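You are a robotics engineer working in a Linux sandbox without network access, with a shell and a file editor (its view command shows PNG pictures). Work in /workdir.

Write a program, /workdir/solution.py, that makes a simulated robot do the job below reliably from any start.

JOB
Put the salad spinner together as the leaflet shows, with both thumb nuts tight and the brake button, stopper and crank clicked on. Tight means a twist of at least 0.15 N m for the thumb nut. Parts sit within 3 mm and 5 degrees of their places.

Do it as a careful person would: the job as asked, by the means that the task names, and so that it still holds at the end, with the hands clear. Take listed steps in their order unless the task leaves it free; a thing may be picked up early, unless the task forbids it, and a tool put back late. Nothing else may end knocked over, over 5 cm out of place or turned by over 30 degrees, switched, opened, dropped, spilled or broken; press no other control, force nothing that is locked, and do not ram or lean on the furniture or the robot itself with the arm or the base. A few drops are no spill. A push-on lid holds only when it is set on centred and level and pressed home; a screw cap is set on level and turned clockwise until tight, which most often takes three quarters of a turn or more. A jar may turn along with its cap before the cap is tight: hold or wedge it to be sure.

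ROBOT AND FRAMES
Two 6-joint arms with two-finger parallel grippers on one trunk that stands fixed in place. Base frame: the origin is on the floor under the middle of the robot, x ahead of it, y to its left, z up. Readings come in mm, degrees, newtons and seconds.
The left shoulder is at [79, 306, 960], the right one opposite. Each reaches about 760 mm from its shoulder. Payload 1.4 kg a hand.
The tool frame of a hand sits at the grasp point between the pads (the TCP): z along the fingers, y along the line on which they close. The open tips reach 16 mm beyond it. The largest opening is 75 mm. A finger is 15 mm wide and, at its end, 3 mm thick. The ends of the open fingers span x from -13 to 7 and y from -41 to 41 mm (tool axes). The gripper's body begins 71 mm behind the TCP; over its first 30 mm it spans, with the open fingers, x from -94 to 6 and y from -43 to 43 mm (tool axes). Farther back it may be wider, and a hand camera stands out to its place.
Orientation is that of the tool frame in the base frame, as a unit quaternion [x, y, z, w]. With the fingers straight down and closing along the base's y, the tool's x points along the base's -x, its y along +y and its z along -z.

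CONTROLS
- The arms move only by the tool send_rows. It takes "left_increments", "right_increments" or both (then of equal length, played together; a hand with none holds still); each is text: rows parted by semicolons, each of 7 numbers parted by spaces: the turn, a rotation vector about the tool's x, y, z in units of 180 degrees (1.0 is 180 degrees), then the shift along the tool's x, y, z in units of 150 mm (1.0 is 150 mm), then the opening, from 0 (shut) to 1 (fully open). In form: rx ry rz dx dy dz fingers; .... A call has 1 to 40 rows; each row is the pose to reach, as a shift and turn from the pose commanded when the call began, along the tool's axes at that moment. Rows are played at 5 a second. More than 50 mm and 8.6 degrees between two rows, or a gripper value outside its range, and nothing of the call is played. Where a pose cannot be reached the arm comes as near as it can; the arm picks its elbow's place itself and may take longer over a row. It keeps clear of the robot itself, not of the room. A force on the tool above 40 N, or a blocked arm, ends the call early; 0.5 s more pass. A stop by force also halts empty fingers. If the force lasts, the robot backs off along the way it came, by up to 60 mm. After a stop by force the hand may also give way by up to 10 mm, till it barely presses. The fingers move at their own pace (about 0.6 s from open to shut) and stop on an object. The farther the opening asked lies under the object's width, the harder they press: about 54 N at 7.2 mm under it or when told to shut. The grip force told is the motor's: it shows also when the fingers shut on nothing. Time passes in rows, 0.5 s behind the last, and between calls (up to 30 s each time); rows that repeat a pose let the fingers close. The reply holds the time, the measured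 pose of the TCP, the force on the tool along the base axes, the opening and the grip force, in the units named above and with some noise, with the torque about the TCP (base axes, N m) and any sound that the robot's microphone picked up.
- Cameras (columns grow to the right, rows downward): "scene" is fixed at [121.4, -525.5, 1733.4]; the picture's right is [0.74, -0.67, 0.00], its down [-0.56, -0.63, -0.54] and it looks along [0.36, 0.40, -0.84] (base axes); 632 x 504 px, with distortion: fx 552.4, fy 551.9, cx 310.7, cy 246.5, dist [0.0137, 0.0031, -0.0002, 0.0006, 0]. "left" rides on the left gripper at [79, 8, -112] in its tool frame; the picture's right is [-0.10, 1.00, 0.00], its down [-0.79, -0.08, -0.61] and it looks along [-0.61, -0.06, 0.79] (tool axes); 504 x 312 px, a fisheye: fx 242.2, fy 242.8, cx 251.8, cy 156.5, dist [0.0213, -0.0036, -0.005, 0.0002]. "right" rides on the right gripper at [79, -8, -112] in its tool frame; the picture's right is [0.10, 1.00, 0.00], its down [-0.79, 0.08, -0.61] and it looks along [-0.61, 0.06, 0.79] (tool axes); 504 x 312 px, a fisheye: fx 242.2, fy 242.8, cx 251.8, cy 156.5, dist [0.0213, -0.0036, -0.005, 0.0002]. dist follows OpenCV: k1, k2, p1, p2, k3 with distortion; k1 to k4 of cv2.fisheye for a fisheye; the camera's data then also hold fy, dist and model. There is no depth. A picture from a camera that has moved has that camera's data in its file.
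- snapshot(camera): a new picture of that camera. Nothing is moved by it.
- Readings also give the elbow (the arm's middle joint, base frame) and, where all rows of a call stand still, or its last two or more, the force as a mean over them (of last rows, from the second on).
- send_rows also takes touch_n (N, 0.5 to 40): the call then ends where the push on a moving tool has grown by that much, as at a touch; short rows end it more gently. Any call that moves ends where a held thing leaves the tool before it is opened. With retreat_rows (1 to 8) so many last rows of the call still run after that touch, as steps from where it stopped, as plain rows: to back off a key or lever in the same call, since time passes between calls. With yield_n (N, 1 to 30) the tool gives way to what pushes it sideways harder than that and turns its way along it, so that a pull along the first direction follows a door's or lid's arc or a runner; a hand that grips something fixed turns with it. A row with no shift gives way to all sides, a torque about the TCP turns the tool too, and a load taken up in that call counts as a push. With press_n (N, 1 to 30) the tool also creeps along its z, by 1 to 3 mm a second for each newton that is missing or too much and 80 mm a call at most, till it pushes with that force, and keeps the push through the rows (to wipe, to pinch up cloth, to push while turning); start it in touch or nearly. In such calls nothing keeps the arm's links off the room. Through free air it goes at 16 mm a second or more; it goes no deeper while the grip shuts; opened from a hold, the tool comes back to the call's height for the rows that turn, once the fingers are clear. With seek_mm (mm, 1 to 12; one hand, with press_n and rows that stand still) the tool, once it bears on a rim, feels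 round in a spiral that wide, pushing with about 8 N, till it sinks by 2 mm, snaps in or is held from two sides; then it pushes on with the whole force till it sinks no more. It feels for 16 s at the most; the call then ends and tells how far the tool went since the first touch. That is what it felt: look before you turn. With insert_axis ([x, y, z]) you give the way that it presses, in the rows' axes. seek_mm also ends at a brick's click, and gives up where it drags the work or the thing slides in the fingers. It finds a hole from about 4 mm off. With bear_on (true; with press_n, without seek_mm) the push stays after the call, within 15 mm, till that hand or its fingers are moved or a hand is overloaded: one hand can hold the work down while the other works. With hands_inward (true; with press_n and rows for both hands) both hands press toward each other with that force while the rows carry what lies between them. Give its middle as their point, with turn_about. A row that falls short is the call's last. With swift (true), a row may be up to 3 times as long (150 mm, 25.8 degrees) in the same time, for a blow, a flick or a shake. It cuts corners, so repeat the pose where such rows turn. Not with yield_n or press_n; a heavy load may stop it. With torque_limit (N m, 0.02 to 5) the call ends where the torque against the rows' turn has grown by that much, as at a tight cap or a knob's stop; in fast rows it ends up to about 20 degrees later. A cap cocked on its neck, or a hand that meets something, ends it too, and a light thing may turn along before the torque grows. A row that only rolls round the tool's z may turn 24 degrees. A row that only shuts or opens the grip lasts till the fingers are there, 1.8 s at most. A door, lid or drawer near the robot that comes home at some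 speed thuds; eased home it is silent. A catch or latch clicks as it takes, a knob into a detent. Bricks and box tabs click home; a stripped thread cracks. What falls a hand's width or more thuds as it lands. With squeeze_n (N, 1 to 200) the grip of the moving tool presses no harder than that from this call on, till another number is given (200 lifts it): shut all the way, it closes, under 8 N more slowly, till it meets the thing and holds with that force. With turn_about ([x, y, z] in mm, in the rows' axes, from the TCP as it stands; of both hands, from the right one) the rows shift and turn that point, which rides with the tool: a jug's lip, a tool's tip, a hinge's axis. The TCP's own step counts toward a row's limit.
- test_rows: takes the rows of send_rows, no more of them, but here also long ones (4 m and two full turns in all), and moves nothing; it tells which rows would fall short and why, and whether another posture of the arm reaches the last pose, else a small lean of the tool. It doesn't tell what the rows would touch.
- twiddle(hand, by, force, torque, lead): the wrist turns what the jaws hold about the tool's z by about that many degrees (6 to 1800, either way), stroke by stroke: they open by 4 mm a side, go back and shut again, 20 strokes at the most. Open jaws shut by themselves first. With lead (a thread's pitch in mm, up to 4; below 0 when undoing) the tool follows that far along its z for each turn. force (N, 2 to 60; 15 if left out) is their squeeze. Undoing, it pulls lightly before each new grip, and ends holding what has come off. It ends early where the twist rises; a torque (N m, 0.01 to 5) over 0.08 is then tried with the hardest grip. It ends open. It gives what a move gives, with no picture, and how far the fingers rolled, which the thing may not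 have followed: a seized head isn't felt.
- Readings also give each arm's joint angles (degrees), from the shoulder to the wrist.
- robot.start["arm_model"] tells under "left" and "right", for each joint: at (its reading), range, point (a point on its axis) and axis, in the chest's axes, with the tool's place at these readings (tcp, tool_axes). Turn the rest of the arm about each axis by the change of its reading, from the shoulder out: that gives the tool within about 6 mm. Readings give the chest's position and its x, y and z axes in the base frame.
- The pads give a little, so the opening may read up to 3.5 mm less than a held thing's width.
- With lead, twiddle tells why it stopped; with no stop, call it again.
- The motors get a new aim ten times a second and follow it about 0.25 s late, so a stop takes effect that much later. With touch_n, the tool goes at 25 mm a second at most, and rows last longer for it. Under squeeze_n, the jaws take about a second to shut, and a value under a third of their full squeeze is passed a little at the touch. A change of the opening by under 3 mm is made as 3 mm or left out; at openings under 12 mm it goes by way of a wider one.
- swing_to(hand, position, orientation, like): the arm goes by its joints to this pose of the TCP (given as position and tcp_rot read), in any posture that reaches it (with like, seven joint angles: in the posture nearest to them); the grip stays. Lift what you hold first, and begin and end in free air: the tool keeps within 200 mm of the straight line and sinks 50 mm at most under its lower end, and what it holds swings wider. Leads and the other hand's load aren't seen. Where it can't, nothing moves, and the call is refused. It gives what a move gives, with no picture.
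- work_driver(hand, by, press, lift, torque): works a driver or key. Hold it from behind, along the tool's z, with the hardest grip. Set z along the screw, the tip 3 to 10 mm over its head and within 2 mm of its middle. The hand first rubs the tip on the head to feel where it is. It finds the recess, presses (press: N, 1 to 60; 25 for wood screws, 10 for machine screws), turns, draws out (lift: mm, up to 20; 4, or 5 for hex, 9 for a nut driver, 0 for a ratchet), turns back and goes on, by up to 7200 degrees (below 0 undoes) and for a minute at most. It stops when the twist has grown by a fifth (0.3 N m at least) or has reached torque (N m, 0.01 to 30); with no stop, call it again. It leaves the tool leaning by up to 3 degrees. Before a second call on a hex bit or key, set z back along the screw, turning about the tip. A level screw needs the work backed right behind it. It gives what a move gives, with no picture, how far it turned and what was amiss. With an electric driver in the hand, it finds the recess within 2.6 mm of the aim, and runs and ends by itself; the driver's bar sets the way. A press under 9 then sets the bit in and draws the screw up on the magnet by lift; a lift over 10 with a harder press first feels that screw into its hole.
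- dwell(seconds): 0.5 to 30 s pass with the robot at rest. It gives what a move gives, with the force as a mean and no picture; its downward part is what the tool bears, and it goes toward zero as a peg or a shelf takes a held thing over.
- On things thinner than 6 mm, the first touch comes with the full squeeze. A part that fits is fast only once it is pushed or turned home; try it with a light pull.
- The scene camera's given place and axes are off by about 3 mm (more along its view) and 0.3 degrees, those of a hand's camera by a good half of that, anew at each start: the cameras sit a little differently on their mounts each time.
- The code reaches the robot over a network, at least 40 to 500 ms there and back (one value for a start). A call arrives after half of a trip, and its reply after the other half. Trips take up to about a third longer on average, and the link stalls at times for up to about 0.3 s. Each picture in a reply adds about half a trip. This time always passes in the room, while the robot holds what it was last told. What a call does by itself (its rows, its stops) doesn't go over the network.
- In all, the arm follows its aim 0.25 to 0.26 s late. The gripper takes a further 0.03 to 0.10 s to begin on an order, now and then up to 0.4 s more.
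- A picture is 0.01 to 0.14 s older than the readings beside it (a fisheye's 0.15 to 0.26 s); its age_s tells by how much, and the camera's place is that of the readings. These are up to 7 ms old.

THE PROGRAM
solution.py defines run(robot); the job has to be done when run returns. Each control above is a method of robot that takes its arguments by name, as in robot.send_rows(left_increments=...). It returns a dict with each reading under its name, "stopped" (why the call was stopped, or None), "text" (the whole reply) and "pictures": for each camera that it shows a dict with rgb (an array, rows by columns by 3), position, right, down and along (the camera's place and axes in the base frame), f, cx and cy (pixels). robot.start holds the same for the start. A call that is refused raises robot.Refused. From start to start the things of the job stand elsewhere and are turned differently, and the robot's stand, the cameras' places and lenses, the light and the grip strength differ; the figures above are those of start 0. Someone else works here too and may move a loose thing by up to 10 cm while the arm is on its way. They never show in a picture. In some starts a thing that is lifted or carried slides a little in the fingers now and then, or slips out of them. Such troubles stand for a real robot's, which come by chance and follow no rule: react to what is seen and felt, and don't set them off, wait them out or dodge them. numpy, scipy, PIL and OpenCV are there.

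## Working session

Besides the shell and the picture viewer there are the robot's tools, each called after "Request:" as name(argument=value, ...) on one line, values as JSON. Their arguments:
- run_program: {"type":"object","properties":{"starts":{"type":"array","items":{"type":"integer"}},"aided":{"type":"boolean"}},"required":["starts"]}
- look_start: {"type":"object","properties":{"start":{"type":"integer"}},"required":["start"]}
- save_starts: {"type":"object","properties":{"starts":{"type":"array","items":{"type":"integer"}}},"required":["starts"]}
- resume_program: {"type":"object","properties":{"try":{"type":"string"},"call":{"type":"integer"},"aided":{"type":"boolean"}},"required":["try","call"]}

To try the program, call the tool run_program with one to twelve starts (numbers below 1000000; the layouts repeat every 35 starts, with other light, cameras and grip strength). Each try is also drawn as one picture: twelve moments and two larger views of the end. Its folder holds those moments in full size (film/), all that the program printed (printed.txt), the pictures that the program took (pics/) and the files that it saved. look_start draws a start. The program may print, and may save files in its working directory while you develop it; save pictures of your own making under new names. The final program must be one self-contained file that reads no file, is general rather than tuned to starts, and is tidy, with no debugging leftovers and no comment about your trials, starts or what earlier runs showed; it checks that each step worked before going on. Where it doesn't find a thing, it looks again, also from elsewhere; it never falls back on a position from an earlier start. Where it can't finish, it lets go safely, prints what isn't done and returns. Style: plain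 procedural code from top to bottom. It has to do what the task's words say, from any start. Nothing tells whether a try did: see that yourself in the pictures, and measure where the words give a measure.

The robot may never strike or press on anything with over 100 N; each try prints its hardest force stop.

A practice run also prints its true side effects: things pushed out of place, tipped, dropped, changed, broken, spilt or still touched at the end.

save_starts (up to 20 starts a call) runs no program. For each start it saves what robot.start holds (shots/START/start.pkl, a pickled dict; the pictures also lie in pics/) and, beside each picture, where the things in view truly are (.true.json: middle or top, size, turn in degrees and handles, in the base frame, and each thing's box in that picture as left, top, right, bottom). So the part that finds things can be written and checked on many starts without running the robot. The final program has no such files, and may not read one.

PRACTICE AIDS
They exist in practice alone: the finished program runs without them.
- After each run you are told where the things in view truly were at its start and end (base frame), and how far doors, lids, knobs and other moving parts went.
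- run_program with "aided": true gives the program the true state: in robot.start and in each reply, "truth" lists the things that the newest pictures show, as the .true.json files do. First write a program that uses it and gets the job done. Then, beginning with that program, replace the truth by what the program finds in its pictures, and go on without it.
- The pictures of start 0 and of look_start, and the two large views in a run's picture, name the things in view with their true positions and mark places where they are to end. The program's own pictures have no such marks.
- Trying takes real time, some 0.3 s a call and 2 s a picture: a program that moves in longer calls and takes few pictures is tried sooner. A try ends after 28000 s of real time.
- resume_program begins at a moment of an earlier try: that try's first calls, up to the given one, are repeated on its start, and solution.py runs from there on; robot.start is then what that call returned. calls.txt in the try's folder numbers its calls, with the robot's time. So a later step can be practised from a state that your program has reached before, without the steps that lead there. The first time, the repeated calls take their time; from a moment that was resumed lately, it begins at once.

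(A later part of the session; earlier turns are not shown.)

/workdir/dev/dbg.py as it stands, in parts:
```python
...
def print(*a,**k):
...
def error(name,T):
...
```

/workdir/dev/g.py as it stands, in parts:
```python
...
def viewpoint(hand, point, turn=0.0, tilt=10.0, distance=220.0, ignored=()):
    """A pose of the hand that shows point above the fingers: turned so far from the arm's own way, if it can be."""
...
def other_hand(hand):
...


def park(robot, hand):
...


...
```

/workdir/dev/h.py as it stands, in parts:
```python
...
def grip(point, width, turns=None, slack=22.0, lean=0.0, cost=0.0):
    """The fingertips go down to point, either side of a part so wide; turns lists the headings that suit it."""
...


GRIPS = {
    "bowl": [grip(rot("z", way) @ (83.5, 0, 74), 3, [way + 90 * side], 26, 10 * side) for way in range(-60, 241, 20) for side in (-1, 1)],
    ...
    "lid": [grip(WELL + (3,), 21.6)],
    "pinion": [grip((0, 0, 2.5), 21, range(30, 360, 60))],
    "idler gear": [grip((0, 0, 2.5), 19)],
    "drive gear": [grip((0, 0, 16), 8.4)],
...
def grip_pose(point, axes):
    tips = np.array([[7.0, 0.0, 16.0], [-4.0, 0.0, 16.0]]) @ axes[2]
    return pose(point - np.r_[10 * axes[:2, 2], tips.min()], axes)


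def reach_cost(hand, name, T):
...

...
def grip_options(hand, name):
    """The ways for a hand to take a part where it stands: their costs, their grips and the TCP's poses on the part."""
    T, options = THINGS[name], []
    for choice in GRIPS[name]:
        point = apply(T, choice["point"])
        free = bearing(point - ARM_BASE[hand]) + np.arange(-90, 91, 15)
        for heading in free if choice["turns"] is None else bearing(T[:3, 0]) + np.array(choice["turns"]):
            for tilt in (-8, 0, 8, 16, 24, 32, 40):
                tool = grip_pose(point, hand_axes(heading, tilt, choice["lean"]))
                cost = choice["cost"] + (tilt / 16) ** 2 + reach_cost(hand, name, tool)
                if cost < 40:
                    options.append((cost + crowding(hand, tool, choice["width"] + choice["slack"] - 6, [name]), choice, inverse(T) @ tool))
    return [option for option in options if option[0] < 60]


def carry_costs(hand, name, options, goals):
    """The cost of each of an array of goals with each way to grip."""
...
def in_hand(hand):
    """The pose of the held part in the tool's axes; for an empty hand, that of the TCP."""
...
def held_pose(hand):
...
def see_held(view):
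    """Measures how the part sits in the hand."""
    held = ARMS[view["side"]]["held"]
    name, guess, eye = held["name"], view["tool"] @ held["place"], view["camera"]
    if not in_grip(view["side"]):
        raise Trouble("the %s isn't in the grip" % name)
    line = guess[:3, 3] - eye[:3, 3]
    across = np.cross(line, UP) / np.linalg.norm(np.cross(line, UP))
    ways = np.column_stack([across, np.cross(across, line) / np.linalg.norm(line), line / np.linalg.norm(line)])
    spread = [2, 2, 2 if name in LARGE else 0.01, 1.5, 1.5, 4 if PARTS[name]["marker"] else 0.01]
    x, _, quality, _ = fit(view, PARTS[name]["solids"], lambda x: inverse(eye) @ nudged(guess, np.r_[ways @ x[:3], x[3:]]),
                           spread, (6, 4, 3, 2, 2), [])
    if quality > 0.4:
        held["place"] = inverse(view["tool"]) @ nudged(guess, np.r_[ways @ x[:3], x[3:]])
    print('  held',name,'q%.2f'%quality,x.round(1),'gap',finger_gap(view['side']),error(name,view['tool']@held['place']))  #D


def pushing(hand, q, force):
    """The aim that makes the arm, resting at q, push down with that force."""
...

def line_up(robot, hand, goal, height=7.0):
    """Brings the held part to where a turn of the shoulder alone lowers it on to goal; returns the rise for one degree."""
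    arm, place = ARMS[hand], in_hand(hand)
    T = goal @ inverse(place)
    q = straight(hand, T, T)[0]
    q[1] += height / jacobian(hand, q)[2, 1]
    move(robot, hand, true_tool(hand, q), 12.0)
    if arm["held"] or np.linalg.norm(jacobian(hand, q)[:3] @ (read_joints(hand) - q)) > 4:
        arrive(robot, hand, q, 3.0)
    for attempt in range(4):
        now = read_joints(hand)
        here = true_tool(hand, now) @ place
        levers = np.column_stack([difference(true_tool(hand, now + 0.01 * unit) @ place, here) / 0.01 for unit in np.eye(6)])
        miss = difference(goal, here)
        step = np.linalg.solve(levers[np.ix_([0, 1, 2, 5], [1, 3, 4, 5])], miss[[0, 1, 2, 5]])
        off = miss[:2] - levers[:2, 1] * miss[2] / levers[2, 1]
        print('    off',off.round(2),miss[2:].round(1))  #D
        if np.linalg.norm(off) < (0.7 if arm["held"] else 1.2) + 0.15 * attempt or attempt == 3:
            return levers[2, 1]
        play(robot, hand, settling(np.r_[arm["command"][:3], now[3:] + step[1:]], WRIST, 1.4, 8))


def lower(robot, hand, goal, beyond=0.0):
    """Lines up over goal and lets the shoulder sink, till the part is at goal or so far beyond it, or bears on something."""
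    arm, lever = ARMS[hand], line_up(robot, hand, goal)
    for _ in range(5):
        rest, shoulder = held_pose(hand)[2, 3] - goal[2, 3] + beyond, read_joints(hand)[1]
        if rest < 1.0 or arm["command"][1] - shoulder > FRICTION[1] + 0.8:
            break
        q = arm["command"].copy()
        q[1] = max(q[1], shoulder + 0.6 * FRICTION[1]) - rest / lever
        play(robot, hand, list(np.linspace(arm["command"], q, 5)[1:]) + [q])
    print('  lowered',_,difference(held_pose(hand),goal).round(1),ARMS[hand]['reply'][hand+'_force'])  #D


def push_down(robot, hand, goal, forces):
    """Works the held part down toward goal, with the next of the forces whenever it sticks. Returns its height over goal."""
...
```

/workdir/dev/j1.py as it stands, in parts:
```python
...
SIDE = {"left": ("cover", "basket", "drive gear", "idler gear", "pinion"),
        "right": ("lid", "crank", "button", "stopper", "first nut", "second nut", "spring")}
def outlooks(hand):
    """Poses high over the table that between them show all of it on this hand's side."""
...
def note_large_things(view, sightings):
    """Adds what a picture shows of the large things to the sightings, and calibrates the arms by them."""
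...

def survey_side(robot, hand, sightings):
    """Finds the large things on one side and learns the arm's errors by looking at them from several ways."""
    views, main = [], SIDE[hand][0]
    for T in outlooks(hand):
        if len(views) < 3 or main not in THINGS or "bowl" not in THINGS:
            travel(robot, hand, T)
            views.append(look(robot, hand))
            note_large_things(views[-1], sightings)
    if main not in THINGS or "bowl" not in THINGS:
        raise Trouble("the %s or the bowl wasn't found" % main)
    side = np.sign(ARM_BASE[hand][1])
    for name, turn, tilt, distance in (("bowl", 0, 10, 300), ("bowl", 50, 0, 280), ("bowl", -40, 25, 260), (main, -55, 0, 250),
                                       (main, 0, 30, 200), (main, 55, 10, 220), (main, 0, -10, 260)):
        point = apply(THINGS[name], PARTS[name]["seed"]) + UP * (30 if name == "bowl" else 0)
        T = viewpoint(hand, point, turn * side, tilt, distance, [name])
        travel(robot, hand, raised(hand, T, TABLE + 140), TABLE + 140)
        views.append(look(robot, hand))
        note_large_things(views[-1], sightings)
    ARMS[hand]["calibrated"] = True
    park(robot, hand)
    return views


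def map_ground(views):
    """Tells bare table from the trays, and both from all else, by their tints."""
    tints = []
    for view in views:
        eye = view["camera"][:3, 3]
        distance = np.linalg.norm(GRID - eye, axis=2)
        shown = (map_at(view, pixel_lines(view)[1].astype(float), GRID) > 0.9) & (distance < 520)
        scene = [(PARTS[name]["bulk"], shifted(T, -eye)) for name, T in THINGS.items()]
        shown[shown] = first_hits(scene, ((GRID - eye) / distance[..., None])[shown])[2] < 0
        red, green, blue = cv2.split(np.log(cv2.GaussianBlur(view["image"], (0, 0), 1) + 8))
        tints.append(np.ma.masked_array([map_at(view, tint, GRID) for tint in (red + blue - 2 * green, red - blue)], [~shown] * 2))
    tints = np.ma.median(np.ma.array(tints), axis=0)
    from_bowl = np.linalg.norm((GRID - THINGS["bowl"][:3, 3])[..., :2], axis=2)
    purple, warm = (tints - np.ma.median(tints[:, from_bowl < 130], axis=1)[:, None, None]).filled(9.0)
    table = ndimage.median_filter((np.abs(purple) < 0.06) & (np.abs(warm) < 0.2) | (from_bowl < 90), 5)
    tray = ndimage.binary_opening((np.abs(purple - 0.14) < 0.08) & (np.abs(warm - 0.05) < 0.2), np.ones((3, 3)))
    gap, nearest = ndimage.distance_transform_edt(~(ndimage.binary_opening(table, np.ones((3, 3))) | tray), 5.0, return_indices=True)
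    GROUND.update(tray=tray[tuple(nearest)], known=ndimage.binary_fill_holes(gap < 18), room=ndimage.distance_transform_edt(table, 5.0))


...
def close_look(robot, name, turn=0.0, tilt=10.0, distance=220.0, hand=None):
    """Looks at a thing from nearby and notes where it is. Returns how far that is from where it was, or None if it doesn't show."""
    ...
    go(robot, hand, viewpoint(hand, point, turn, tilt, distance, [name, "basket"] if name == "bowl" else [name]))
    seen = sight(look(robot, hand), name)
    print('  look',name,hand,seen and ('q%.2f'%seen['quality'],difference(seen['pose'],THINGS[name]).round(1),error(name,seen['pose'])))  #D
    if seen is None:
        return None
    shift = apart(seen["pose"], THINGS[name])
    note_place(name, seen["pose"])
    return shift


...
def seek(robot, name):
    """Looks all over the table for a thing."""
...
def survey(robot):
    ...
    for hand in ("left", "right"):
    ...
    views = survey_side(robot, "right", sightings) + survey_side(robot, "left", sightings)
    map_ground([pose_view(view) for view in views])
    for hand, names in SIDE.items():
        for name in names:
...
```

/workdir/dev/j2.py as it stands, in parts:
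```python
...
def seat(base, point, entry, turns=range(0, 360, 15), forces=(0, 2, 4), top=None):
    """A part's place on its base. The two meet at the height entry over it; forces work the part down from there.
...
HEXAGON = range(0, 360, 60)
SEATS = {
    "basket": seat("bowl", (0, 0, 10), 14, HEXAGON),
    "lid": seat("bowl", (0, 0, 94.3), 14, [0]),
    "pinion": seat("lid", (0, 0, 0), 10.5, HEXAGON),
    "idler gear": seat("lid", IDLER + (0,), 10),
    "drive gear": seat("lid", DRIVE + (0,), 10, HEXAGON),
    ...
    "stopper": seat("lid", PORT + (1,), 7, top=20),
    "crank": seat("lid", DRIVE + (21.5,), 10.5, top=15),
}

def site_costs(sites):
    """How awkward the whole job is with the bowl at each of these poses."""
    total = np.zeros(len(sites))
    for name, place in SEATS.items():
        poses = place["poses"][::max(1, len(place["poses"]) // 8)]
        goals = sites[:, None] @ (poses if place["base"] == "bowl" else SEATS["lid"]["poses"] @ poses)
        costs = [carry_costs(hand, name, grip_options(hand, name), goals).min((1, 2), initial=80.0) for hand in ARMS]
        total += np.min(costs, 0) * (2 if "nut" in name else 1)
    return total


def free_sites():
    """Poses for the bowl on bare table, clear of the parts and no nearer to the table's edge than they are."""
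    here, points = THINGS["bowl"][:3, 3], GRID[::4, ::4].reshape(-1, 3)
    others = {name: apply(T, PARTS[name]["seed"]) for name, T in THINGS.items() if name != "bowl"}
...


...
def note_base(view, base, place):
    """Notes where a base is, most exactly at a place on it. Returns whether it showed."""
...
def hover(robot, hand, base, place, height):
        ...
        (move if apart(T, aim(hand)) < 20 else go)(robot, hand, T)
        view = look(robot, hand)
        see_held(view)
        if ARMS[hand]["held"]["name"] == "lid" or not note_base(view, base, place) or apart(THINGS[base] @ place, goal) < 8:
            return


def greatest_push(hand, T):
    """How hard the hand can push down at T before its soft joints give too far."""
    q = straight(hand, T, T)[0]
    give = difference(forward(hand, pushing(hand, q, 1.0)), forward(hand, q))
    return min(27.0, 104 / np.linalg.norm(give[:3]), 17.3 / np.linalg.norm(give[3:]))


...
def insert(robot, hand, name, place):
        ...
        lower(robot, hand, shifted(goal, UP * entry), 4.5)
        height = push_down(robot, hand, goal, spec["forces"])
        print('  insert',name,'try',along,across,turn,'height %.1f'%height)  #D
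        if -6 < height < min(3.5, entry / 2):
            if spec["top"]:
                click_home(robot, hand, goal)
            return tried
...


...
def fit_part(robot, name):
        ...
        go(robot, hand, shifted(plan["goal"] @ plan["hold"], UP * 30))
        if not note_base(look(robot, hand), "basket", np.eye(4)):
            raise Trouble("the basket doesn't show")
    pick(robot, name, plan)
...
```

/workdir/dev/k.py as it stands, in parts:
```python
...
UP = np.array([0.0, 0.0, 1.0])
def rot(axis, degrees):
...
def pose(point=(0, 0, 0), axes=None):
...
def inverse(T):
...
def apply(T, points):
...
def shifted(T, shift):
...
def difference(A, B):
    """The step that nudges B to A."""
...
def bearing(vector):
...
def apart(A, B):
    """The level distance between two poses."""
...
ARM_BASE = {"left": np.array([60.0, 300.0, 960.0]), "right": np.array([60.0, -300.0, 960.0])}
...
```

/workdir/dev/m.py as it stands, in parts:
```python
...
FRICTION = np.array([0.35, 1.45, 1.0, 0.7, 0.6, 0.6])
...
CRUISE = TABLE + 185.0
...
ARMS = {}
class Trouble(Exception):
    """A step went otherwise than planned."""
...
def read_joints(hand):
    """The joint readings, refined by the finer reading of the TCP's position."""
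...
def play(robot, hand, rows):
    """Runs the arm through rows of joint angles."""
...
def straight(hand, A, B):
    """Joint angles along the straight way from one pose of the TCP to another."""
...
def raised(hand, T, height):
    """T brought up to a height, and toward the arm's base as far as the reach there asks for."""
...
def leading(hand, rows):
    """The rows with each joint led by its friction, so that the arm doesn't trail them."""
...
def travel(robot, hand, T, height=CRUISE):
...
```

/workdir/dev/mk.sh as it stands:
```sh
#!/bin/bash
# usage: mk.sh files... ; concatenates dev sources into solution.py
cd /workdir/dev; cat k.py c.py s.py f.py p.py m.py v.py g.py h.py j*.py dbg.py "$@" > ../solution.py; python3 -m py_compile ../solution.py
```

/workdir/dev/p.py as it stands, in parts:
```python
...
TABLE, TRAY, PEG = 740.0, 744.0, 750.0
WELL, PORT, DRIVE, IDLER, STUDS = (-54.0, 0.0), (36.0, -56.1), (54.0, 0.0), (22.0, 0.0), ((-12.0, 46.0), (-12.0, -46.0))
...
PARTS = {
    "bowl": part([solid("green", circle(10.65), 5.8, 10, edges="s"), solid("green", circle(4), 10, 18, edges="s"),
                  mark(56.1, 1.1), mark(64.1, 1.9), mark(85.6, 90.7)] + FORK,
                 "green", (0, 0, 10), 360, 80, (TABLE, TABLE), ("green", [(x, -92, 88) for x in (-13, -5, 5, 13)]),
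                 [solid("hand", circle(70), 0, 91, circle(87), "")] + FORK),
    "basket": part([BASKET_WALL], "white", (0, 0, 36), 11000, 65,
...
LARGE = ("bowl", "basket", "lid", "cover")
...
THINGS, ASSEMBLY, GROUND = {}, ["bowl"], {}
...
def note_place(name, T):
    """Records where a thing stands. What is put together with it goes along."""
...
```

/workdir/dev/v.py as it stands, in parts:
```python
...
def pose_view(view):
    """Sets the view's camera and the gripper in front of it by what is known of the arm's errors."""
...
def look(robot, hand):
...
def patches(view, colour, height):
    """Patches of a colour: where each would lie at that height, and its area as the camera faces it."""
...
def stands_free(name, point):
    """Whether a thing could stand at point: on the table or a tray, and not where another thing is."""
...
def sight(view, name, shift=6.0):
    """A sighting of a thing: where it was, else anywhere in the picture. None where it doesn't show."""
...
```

```bash
cd /workdir/dev; mkdir -p old3; cp *.py old3/; python3 - <<'EOF'
import re
def sub(f,a,b,n=1):
    s=open(f).read(); assert s.count(a)>=1,(f,a); open(f,'w').write(s.replace(a,b) if n==0 else s.replace(a,b,n))
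s=open('j1.py').read()
a=s.index('def survey_side'); b=s.index('def map_ground')
s=s[:a]+'''def glimpses(views, name):
    """Where patches of a large thing's colour lie that could be a part of it, the nearest first."""
    points = []
    for view in views:
        for point, area in patches(view, PARTS[name]["colour"], TABLE + 40):
            if area > 0.3 * PARTS[name]["area"] and point[0] < 700 and abs(point[1] - ARM_BASE[view["side"]][1]) < 500:
                points += [point] * (stands_free(name, point) and all(math.dist(point, other) > 50 for other in points))
    return sorted(points, key=np.linalg.norm)


def survey_side(robot, hand, sightings):
    """Finds the large things on one side and learns the arm's errors by looking at them from several ways."""
    views, main, side = [], SIDE[hand][0], np.sign(ARM_BASE[hand][1])

    def look_from(T, height):
        travel(robot, hand, raised(hand, T, height), height)
        views.append(look(robot, hand))
        note_large_things(views[-1], sightings)

    for T in outlooks(hand):
        if len(views) < 3 or main not in THINGS or ("bowl" not in THINGS and not glimpses(views, "bowl")):
            look_from(T, CRUISE)
    for name in (main, "bowl"):
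        for point in glimpses(views, name)[:5]:
            for turn in (0, 40):
                if name not in THINGS:
                    look_from(viewpoint(hand, point, turn * side, 10, 300), CRUISE)
    for name, turn, tilt, distance in (("bowl", 0, 10, 300), ("bowl", 50, 0, 280), ("bowl", -40, 25, 260), (main, -55, 0, 250),
                                       (main, 0, 30, 200), (main, 55, 10, 220), (main, 0, -10, 260)):
        if name in THINGS:
            point = apply(THINGS[name], PARTS[name]["seed"]) + UP * (30 if name == "bowl" else 0)
            look_from(viewpoint(hand, point, turn * side, tilt, distance, [name]), TABLE + 140)
    park(robot, hand)
    if sum(seen["view"]["side"] == hand for seen in sightings) < 4:
        raise Trouble("the %s hand saw too little of the %s and the bowl" % (hand, main))
    ARMS[hand]["calibrated"] = True
    return views


'''+s[b:]
s=s.replace('''    map_ground([pose_view(view) for view in views])
''','''    if "bowl" not in THINGS:
        seek(robot, "bowl")
    map_ground([pose_view(view) for view in views])
''')
open('j1.py','w').write(s)

sub('h.py','''        rest, shoulder = held_pose(hand)[2, 3] - goal[2, 3] + beyond, read_joints(hand)[1]
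        if rest < 1.0 or arm["command"][1] - shoulder > FRICTION[1] + 0.8:
            break
        q = arm["command"].copy()
        q[1] = max(q[1], shoulder + 0.6 * FRICTION[1]) - rest / lever
        play(robot, hand, list(np.linspace(arm["command"], q, 5)[1:]) + [q])
''','''        rest, shoulder = held_pose(hand)[2, 3] - goal[2, 3] + beyond, read_joints(hand)[1]
        lead, q = arm["command"][1] - shoulder, arm["command"].copy()
        if (rest < 1.2 and (beyond or rest > -1.8)) or lead > FRICTION[1] + 0.9:
            break
        q[1] = max(q[1], shoulder + 0.6 * FRICTION[1]) - rest / lever
        start = arm["command"] - np.eye(6)[1] * (2 * lead + 1.0) * (rest < 0)
        play(robot, hand, [start] * 3 * int(rest < 0) + list(np.linspace(start, q, 5)[1:]) + [q])
''')
sub('h.py','''        seen = sight(look(robot, hand), name)
        if seen:
            print('  pick look',name,'q%.2f'%seen['quality'],difference(seen['pose'],THINGS[name]).round(1),error(name,seen['pose']))  #D
            note_place(name, seen["pose"])
        if seen is None or apart(THINGS[name], planned) > 15:
            raise Trouble("the %s isn't where it was" % name)
''','''        view = look(robot, hand)
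        seen = sight(view, name)
        if seen:
            print('  pick look',name,'q%.2f'%seen['quality'],difference(seen['pose'],THINGS[name]).round(1),error(name,seen['pose']))  #D
            note_place(name, seen["pose"])
        if seen is None or apart(THINGS[name], planned) > 15:
            raise Trouble("the %s isn't where it was" % name)
        if name not in LARGE:
            # A picture tells little of how far off a small part is, so that much is kept from the look before.
            line = (THINGS[name] - view["camera"])[:3, 3]
            THINGS[name] = shifted(THINGS[name], line * (line @ (planned - THINGS[name])[:3, 3]) / (line @ line))
''')
sub('h.py','spread = [2, 2, 2 if name in LARGE else 0.01,','spread = [2, 2, 2 if PARTS[name]["radius"] > 25 else 0.01,')
sub('h.py','''    "pinion": [grip((0, 0, 2.5), 21, range(30, 360, 60))],
    "idler gear": [grip((0, 0, 2.5), 19)],''','''    "pinion": [grip((0, 0, 3), 21, range(30, 360, 60))],
    "idler gear": [grip((0, 0, 3), 19)],''')
sub('h.py','''def line_up(''','''def rub(robot, hand, goal, radius):
    """Takes the held part round over goal, bearing down lightly, so that it drops in even if it is a little off."""
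    T = shifted(goal, UP * (held_pose(hand)[2, 3] - goal[2, 3] - 2)) @ inverse(in_hand(hand))
    way = [shifted(T, rot("z", angle)[:, 0] * radius * min(1, angle / 120, (840 - angle) / 120)) for angle in range(30, 841, 30)]
    play(robot, hand, leading(hand, [pushing(hand, straight(hand, P, P)[0] - ARMS[hand]["sag"], 2) for P in way]))
    print('    rub',difference(held_pose(hand),goal).round(1))  #D


def line_up(''')
sub('j2.py','''"crank": seat("lid", DRIVE + (21.5,), 10.5, top=15),''','''"crank": seat("lid", DRIVE + (21.5,), 10.5, HEXAGON, top=15),''')
sub('j2.py','''        height = push_down(robot, hand, goal, spec["forces"])
''','''        height = push_down(robot, hand, goal, spec["forces"])
        if name == "lid":
            rub(robot, hand, goal, 4.0)
            height = push_down(robot, hand, goal, spec["forces"][1:])
''')
sub('j2.py','''        if not note_base(look(robot, hand), "basket", np.eye(4)):
            raise Trouble("the basket doesn't show")''','''        view = look(robot, hand)
        if not any([note_base(view, other, np.eye(4)) for other in ("bowl", "basket")]):
            raise Trouble("the bowl doesn't show")''')
EOF
grep -n "crank" p.py j2.py | head; ./mk.sh r1.py; cat r2.py | head -30; python3 res.py 036_start0 basket
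```

```text
p.py:56:    "crank": part([solid("white", circle(26.2), 1.2, 12), solid("lime", circle(6.2, 18, 0), 13.4, 34.9, edges="s")],
j2.py:27:    "crank": seat("lid", DRIVE + (21.5,), 10.5, HEXAGON, top=15),
def run(robot):
    robot = resume(robot)
    try:
        hand='left'; arm=ARMS[hand]
        rel=lambda: robot.truth['spinner basket']['yaw']-robot.truth['spinner lid']['yaw']
        first=True
        for dyaw,off in ((30,(0,0)),(15,(0,0)),(-20,(0,0)),(8,(0,0)),(0,(1.5,0)),(0,(-1.5,0)),(0,(0,1.5)),(0,(0,-1.5))):
            y=(rel()+dyaw+58+30)%60-30-58
            seat=pose((0,0,0),rot('z',y))
            T=shifted(THINGS['lid']@seat@inverse(arm['held'][1]),UP*25)
            go(robot,hand,T) if first else move(robot,hand,T)
            v=look(robot,hand)
            if first: see_held(v); THINGS['lid']=sight(v,'lid')['pose']
            first=False
            goal=shifted(THINGS['lid']@seat,off+(0,))
            print('--',dyaw,off); lower(robot,hand,goal,10.5)
            for f,s in ((0,4),(2,4),(3,0),(5,0)):
                h=held_pose(hand)[2,3]-goal[2,3]
                h=press(robot,hand,goal,f,min(s,max(h,0))); look(robot,hand); t=robot.truth
                print('  f',f,difference(held_pose(hand),goal).round(1),arm['reply'][hand+'_force'],'pin',t['yellow pinion']['yaw'],t['yellow pinion']['foot_top_z'],t['yellow pinion']['tilt'],'basket',t['spinner basket']['yaw'],t['spinner lid']['centre'])
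                if h<2: break
            press(robot,hand,goal,0,-8,4); press(robot,hand,goal,0,-8,4)
    except Exception:
        print(traceback.format_exc()[-700:])
    finish(robot)
036_start0 call 90
```

```bash
cd /workdir/dev; echo "LAST='fit the cover'" > last.py; ./mk.sh st.py last.py r1.py
```

```text
(no output)
```

Request:
resume_program(try="036_start0", call=90, aided=true)

```text
start 0: the program ran to its end; ended at 748 s after 244 calls; force stops 0; side effects: none; picture: runs/037_start0/film.png
truly, at the start (base frame, mm): spinner bowl middle [457.0, -131.0, 790.0], turned 178.0 degrees; spinner basket middle [624.0, 194.0, 792.0], turned -92.0 degrees; spinner lid middle [608.0, -388.0, 758.0], turned -97.0 degrees; yellow pinion middle [500.0, 234.0, 755.0], turned -92.0 degrees; blue idler gear middle [497.0, 164.0, 755.0], turned -92.0 degrees; white drive gear middle [494.0, 79.0, 766.0], turned -92.0 degrees; gear cover middle [619.0, 52.0, 753.0], turned -92.0 degrees; brake spring middle [620.0, -186.0, 753.0], turned 48.0 degrees; thumb nut middle [575.0, -531.0, 758.0], turned -97.0 degrees; thumb nut middle [517.0, -524.0, 758.0], turned -97.0 degrees; crank wheel middle [647.0, -540.0, 761.0], turned -97.0 degrees; brake button middle [475.0, -423.0, 754.0], turned -97.0 degrees; rinse stopper middle [468.0, -480.0, 754.0], turned -97.0 degrees; first spinner tray middle [576.0, 136.0, 748.0], turned -92.0 degrees
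truly, at the end (base frame, mm): spinner bowl middle [459.0, -129.0, 790.0], turned 176.0 degrees; spinner basket middle [459.0, -135.0, 798.0], turned -123.0 degrees; spinner lid middle [460.0, -129.0, 838.0], turned 177.0 degrees; yellow pinion middle [459.0, -135.0, 839.0], turned -123.0 degrees; blue idler gear middle [438.0, -135.0, 839.0], turned -142.0 degrees; white drive gear middle [406.0, -133.0, 850.0], turned -126.0 degrees; gear cover middle [618.0, 52.0, 753.0], turned -92.0 degrees; brake spring middle [620.0, -186.0, 753.0], turned 48.0 degrees; thumb nut middle [575.0, -531.0, 758.0], turned -97.0 degrees; thumb nut middle [517.0, -524.0, 758.0], turned -97.0 degrees; crank wheel middle [647.0, -540.0, 761.0], turned -97.0 degrees; brake button middle [475.0, -423.0, 754.0], turned -97.0 degrees; rinse stopper middle [468.0, -480.0, 754.0], turned -97.0 degrees; first spinner tray middle [576.0, 136.0, 748.0], turned -92.0 degrees; salad spinner leaflet middle [917.0, -127.0, 873.0], turned -108.0 degrees; second spinner tray middle [575.0, -430.0, 747.0], turned -97.0 degrees
 334 FAILED Trouble(neither hand can take the cover to its place)
```

```bash
cd /workdir/dev; python3 sm.py 037; grep -E "rub|press|lowered" /workdir/runs/037_start0/out.txt | head -14 | cut -c1-150;  tail -22 /workdir/runs/037_start0/out.txt | cut -c1-200
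```

```text
##### 037_start0
lid        134 r c6.7 t32 low-1. q0.72 rel(-0.2 0.1 1.3) h0.8 chk q0.78 -2.,2.1,0.8 R[-0.9 -0.1 1.2 y-1 t0]
pinion     170 l c6.4 t40 low-1. q0.81 rel(-0.6 0.4 2.0) h0.1 chk q0.79 -0.9,-0.2,-0. R[0.6 0.7 -1.0 y60 t0]
idler gear 272 r c7.1 t40 low-4.9 q0.92 rel(-1.0 0.9 0.9) h4.0 h4.1 h9.7 h4.2 h4.1 h3.3 chk q0.65 0.6,0.7,-0. R[0.7 0.9 -1.0 y40 t0]
drive gear 308 r c4.1 t32 low-2.5 q0.60 rel(-0.8 0.4 1.0) h-0.7 chk q0.61 -0.8,0.2,0. R[-0.3 0.5 -1.0 y57 t0]
... <311 neither hand can take the cover to its place; trying again> <316 neither hand can take the cover to its place; trying again> <321 neither hand can take the cover to its place; trying again> <326 neither hand can take the cover to its place; trying again> <331 neither hand can take the cover to its place; giving up> <334 FAILED Trouble(neither hand can take the cover to its place)>
 106   lowered 2 [-1.5  0.4 -1.   0.5  0.1 -0.1] [-2.2, -0.2, 1.4]
 119   lowered 1 [-0.9 -0.  -3.5 -0.   0.3  0. ] [-2.0, -1.5, 0.3]
 120     press 0 4.0 [-0.1 -1.1  3.2 -0.2  0.3 -0.1] F [1.5, 1.6, -1.1] 
 121     press 0 3.2 [-0.1  0.1  1.3 -0.  -0.   0.2] F [0.2, 0.3, 0.8] 
 122     press 0 1.3 [ 0.1 -1.1  1.4 -0.1 -0.1  0.2] F [1.3, -0.1, -0.7] 
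 123     press 2 1.4 [-0.8 -0.4  1.1 -0.1 -0.1  0.3] F [-0.4, 0.5, 1.3] 
 124     press 4 0.0 [-0.9 -0.6  0.8 -0.2 -0.   0.2] F [-0.7, -0.3, 1.0] 
 125     rub [-0.8 -1.7  1.1 -0.3 -0.   0.1]
 126     press 2 1.1 [-1.1 -1.3  1.  -0.4 -0.1  0.2] F [-1.6, -1.1, 0.5] 
 127     press 4 0.0 [-1.4 -1.6  0.8 -0.4  0.1  0.3] F [-0.4, 0.9, 2.8] 
 145   lowered 1 [ 0.1 -1.  -1.  -0.   0.2 -0.1] [-1.5, 0.6, 1.1]
 161   lowered 4 [-2.6  1.3 -9.8  0.4  1.  -0.1] [-2.4, 2.8, 0.3]
 162     press 0 0.7 [-1.1 -1.6  0.8 -0.2  0.2 -0.2] F [-1.5, 0.5, 0.0] 
 163     press 2 0.8 [-0.3 -0.4  0.6 -0.2  0.1 -0. ] F [0.4, -0.4, 2.8] 
 311 neither hand can take the cover to its place; trying again
 316   look cover left (q0.95, ([ 0.5,  0.9, -0.4, -0.2, -0.2, -0. ]), E[3.8 -1.3 -1.1 y-1 t0])
 316 neither hand can take the cover to its place; trying again
 321   look cover left (q0.95, ([-0.4, -1. , -0.1, -0.1, -0.2, -0.1]), E[3.4 -2.3 -1.2 y-1 t0])
 321 neither hand can take the cover to its place; trying again
 326   look cover left (q0.94, ([-0.4,  0.4,  0.6,  0. , -0.1,  0. ]), E[3.1 -1.8 -0.6 y-1 t0])
 326 neither hand can take the cover to its place; trying again
 331   look cover left (q0.95, ([ 0.1,  0.2, -0.3,  0. , -0.1,  0.1]), E[3.2 -1.6 -0.9 y-1 t0])
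 331 neither hand can take the cover to its place; giving up
 334 Traceback (most recent call last):
  File "solution.py", line 1823, in run
    persist(robot,*step); DONE[n]=k+1; robot.mark(text.split(the )[1]+T*text.startswith(tight))
    ~~~~~~~^^^^^^^^^^^^^
  File "solution.py", line 1719, in persist
    return action(robot, *arguments)
  File "solution.py", line 1600, in fit_part
    plan = plan_carry(name, THINGS[base] @ poses)
  File "solution.py", line 1044, in plan_carry
    raise Trouble("neither hand can take the %s to its place" % name)
<run_path>.Trouble: neither hand can take the cover to its place

 334 FAILED Trouble(neither hand can take the cover to its place)
```

```bash
cd /workdir/dev; grep -E "sites|vs truth" /workdir/runs/036_start0/out.txt | cut -c1-600; grep -n -A14 "plan idler" /workdir/runs/037_start0/out.txt | cut -c1-170; python3 rep.py 037 176 186 | cut -c1-200
cat > t36.py <<'EOF'
from sol import *
L=pickle.load(open('/workdir/runs/036_start0/log.pkl','rb'))
S=next(e['note']['state'] for e in L if e.get('note',{}).get('tag')=='survey')
for k in ('ARMS','THINGS','GROUND'): globals()[k].update(S[k])
sites=free_sites(); print(len(sites)//24,sites[::24,:2,3].tolist())
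sites=np.concatenate([[THINGS['bowl']],sites[-24:]])
print(' '*12,np.array([bearing(T[:3,0]) for T in sites]).round().astype(int))
for name, place in SEATS.items():
    poses = place["poses"][::max(1, len(place["poses"]) // 8)]
    goals = sites[:, None] @ (poses if place["base"] == "bowl" else SEATS["lid"]["poses"] @ poses)
    costs = [carry_costs(hand, name, grip_options(hand, name), goals).min((1, 2), initial=80.0) for hand in ARMS]
    print(name.ljust(12),np.min(costs,0).round().astype(int))
EOF
python3 t36.py
```

```text
  48 vs truth: bowl [ 1.1 -0.9  0. ] y-0.2; lid [-0.8 -2.3 -0.6] y-0.1; cover [ 1.8 -2.3  0. ] y-0.9; basket [ 4.8 -1.7  0. ]; drive gear [ 1.5 -0.3  0. ]; idler gear [ 2.9 -0.3  0. ]; pinion [ 3.2 -0.2  0. ]; crank [-1.4 -1.1 -0. ] y1.4; button [-2.5 -1.2 -0. ]; stopper [-0.9 -1.6 -0. ]; first nut [-1.9 -2.5 -0. ]; second nut [-3.5  1.7 -0. ]; spring [ 4. -1.  0.]
  50 sites 144 now 122 best 114 [ 457. -138.] 178
60: 173 plan idler gear right cost 7.1 grip [0. 0. 3.] q [ 46.  70. -39. -70.   2.  -2.] [ 29.  17.  33. -84. -17. -27.] tilt 40
61- 176   pick look idler gear q0.80 [10.1  6.   0.   0.  -0.  -0. ] E[10.6 5.4 0.0 y0 t0]
62- 178   pick look idler gear q0.91 [-4.  -3.9 -0.  -0.   0.  -0. ] E[1.3 -4.3 5.1 y0 t0]
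63- 179     off [3.76 0.5 ] [-6.8 -0.1 -0.2 -0.2]
64- 180     off [0.04 0.66] [-8.5 -0.2  0.8  0. ]
65- 185   lowered 4 [-0.8 -2.  -4.9 -0.6  0.  -0. ] [1.6, 1.4, 0.0]
66- 188   held idler gear q0.88 [ 0.6  0.3  0.   0.2  0.5 -0. ] gap 17.4 E[4.0 -1.4 3.5 y0 t1]
67- 190   held idler gear q0.90 [ 0.1 -0.1 -0.  -0.1  0.2 -0. ] gap 17.4 E[1.7 -1.1 3.0 y0 t2]
68- 190   base lid (q0.74, ([ 3.2, -0.8,  2. ,  0.3, -0.3, -0.2]), E[3.3 -1.7 1.5 y-1 t0])
69- 192   held idler gear q0.92 [-0.2  0.1 -0.   0.1 -0.7  0. ] gap 17.4 E[2.1 -1.1 2.5 y0 t1]
70- 192   base lid (q0.70, ([-0.2, -0.3,  0.3,  0.3, -0.3, -0.2]), E[3.1 -2.0 1.6 y-1 t0])
71- 194     arrive [-1.  -0.9  0.9]
72- 194     off [1.1  0.94] [-8.1 -0.7  1.3 -0. ]
73- 195     off [-0.46 -1.33] [-9.6 -1.1  1.7 -0.1]
74- 196     off [-0.64 -0.66] [-9.8 -1.   1.7 -0. ]
177 send_ q [ 45.9  66.9 -41.1 -64.3   2.4  -1.7] q-cmd [ 0.1 -1.3  2.1 -0.1  0.3 -0. ] p [488.8, 154.1, 795.6] F [-0.9, -0.8, 0.5] M [-0.04, 0.02, -0.03] gap 40.3 right joints allow a turn about the 
179 send_ q [ 46.   69.1 -40.3 -68.    2.3  -1.8] q-cmd [ 0.2 -0.3  0.3  0.7  0.3 -0.1] p [490.5, 157.0, 774.9] F [-1.8, -1.8, 0.1] M [-0.02, 0.0, 0.01] gap 40.3 right joints allow a turn about the to
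180 send_ q [ 45.9  69.1 -40.4 -68.7   1.6  -1.5] q-cmd [ 0.1 -0.3  0.2  0.2  0.  -0. ] p [494.6, 157.3, 776.5] F [-2.7, -1.5, 0.2] M [-0.02, -0.03, -0.02] gap 40.3 right joints allow a turn about the
181 send_ q [ 45.9  69.2 -40.4 -68.7   1.6  -1.5] q-cmd [ 0.1 -1.6  0.2  0.2  0.  -0. ] p [494.3, 157.4, 775.8] F [0.0, -0.3, 1.0] M [0.02, 0.05, 0.04] gap 40.3 right joints allow a turn about the too
182 send_ q [ 45.9  69.5 -40.3 -68.7   1.6  -1.5] q-cmd [ 0.1 -2.   0.3  0.2  0.  -0. ] p [493.5, 156.4, 771.7] F [0.1, -0.1, 0.9] M [-0.03, 0.04, -0.03] gap 40.3 right joints allow a turn about the t
183 send_ q [ 45.9  70.4 -40.4 -68.8   1.6  -1.5] q-cmd [ 0.1 -1.5  0.2  0.1  0.  -0. ] p [491.6, 154.6, 762.8] F [-1.5, -1.9, 1.6] M [0.01, -0.03, -0.03] gap 40.3 right joints allow a turn about the 
184 send_ q [ 45.9  70.4 -40.2 -68.9   1.7  -1.5] q-cmd [ 0.1 -1.   0.4  0.   0.1 -0. ] p [491.7, 154.1, 762.6] F [0.3, 0.1, 0.3] M [-0.06, -0.01, -0.03] gap 40.3 right joints allow a turn about the t
185 send_ q [ 45.9  70.3 -40.2 -68.9   1.7  -1.5] q-cmd [ 0.1 -0.6  0.4  0.   0.1 -0. ] p [492.1, 154.1, 763.1] F [1.6, 1.4, 0.0] M [0.0, -0.01, 0.02] gap 40.3 right joints allow a turn about the tool
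186 send_ q [ 45.8  70.3 -40.2 -68.9   1.7  -1.5] q-cmd [-0.  -0.6  0.4  0.   0.1 -0. ] p [492.2, 153.8, 763.1] F [0.9, 1.5, 1.3] M [-0.01, 0.02, 0.0] gap 17.4 right joints allow a turn about the tool
6 [[470.0, -100.0], [470.0, -120.0], [470.0, -140.0], [470.0, -160.0], [470.0, -180.0], [457.8788905401359, -138.2227903769783]]
             [ 178    0   15   30   45   60   75   90  105  120  135  150  165  180 -165 -150 -135 -120 -105  -90  -75  -60  -45  -30  -15]
basket       [6 6 7 6 6 6 7 6 6 6 7 6 6 6 7 6 6 6 7 6 6 6 7 6 6]
lid          [ 6  4  4  5  6 11 17 80 80 80 14  9  7  6  5  4  4  3  3  3  3  3  3  3  3]
pinion       [6 7 8 6 6 7 8 6 6 7 8 6 6 7 8 6 6 7 8 6 6 7 8 6 6]
idler gear   [6 7 7 7 6 6 6 6 5 5 5 5 5 6 6 6 6 6 7 7 7 7 7 7 7]
drive gear   [4 4 4 4 4 4 4 4 4 4 4 4 4 4 4 4 4 4 4 4 4 4 4 4 4]
cover        [21 80 80 80 80 80 80 80 80 80 80 80 80 19 16 16 16 16 16 17 80 80 80 80 80]
first nut    [3 3 3 3 3 3 3 3 3 3 3 3 3 3 3 3 3 3 3 3 3 3 3 3 3]
second nut   [1 1 1 1 1 1 1 1 1 1 1 1 1 1 1 1 1 1 1 1 1 1 1 1 1]
spring       [5 5 5 4 5 4 5 5 4 5 5 4 5 5 5 4 5 5 4 5 5 4 5 5 4]
button       [1 0 0 0 0 0 0 0 0 0 1 1 1 1 1 1 1 1 1 0 0 0 0 0 0]
stopper      [0 0 1 1 1 1 1 1 1 1 1 0 0 0 0 0 0 0 0 0 0 0 0 0 0]
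crank        [59 59 58 58 59 59 58 58 58 59 58 58 59 59 58 58 59 59 58 58 59 58 58 58 59]
```

```bash
cd /workdir/dev; cat > ed.py <<'EOF'
def sub(f,a,b,n=1):
    s=open(f).read(); assert s.count(a)>=1,(f,a); open(f,'w').write(s.replace(a,b) if n==0 else s.replace(a,b,n))
def between(f,a,b,new):
    s=open(f).read(); i=s.index(a); j=s.index(b,i) if b else len(s); open(f,'w').write(s[:i]+new+s[j:])
EOF
python3 - <<'EOF'
from ed import *
sub('h.py','(2 * lead + 1.0)','(2 * lead + 2.2)')
sub('h.py','''                cost = choice["cost"] + (tilt / 16) ** 2 + reach_cost(hand, name, tool)''','''                cost = choice["cost"] + (tilt / 16) ** 2 + reach_cost(hand, name, tool) + 3 * (name in SIDE[other_hand(hand)])''')
between('j2.py','def site_costs','def free_sites','''def site_costs(sites):
    """How awkward the whole job is with the bowl at each of these poses, or turned a little from it."""
    total = np.zeros(len(sites))
    for name, place in SEATS.items():
        poses = place["poses"][::max(1, len(place["poses"]) // 8)]
        poses = poses if place["base"] == "bowl" else SEATS["lid"]["poses"] @ poses
        slips = np.array([pose(axes=rot("z", turn)) for turn in ((-9, 9) if len(poses) == 1 else (0,))])
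        goals = (sites[:, None] @ slips)[:, :, None] @ poses
        costs = [carry_costs(hand, name, grip_options(hand, name), goals).min((2, 3), initial=80.0) for hand in ARMS]
        total += np.min(costs, 0).max(1) * (2 if "nut" in name else 1)
    return total


''')
sub('j2.py','''        if -6 < height < min(3.5, entry / 2):''','''        # Fingertips that reach below a part touch down first, and leave it the last bit to slide.
        overhang = np.clip(in_hand(hand)[2, 3] * 0 + 1 - apply(inverse(in_hand(hand)), FINGERTIPS)[:, 2].min(), 0, 3)
        if -6 < height < min(3.5, entry / 2) + overhang:'''.replace('in_hand(hand)[2, 3] * 0 + ',''))
sub('h.py','''    tips = np.array([[7.0, 0.0, 16.0], [-4.0, 0.0, 16.0]]) @ axes[2]
    return pose(point - np.r_[10 * axes[:2, 2], tips.min()], axes)''','''    return pose(point - np.r_[10 * axes[:2, 2], (FINGERTIPS @ axes[2]).min()], axes)''')
sub('h.py','''GRIPS = {''','''FINGERTIPS = np.array([[7.0, 0.0, 16.0], [-4.0, 0.0, 16.0]])
GRIPS = {''')
EOF
(python3 t27.py 0 > /tmp/e.txt & python3 t27.py 1 > /tmp/o.txt; wait); sort -n /tmp/e.txt /tmp/o.txt
```

```text
Traceback (most recent call last):
  File "/workdir/dev/t27.py", line 14, in <module>
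    ground(layout(s)); t0=time.time(); B=THINGS['bowl']; sites=free_sites(); c=site_costs(np.concatenate([[B],sites])); o='%2d %4.0f %4.0f %4.0f n%2d now %3.0f best %3.0f'%(s,B[0,3],B[1,3],bearing(B[:3,0]),len(sites)//24,c[0],c.min())
                                                               ~~~~~~~~~~^^
  File "j2.py", line 48, in free_sites
    points = [point for point in points if ground_at("room", point) > 82 and GROUND["front"] <= point[0] < here[0] + 30 and abs(point[1] - here[1]) < 130
                                                                             ~~~~~~^^^^^^^^^
KeyError: 'front'
Traceback (most recent call last):
  File "/workdir/dev/t27.py", line 14, in <module>
    ground(layout(s)); t0=time.time(); B=THINGS['bowl']; sites=free_sites(); c=site_costs(np.concatenate([[B],sites])); o='%2d %4.0f %4.0f %4.0f n%2d now %3.0f best %3.0f'%(s,B[0,3],B[1,3],bearing(B[:3,0]),len(sites)//24,c[0],c.min())
                                                               ~~~~~~~~~~^^
  File "j2.py", line 48, in free_sites
    points = [point for point in points if ground_at("room", point) > 82 and GROUND["front"] <= point[0] < here[0] + 30 and abs(point[1] - here[1]) < 130
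                                                                             ~~~~~~^^^^^^^^^
KeyError: 'front'
```

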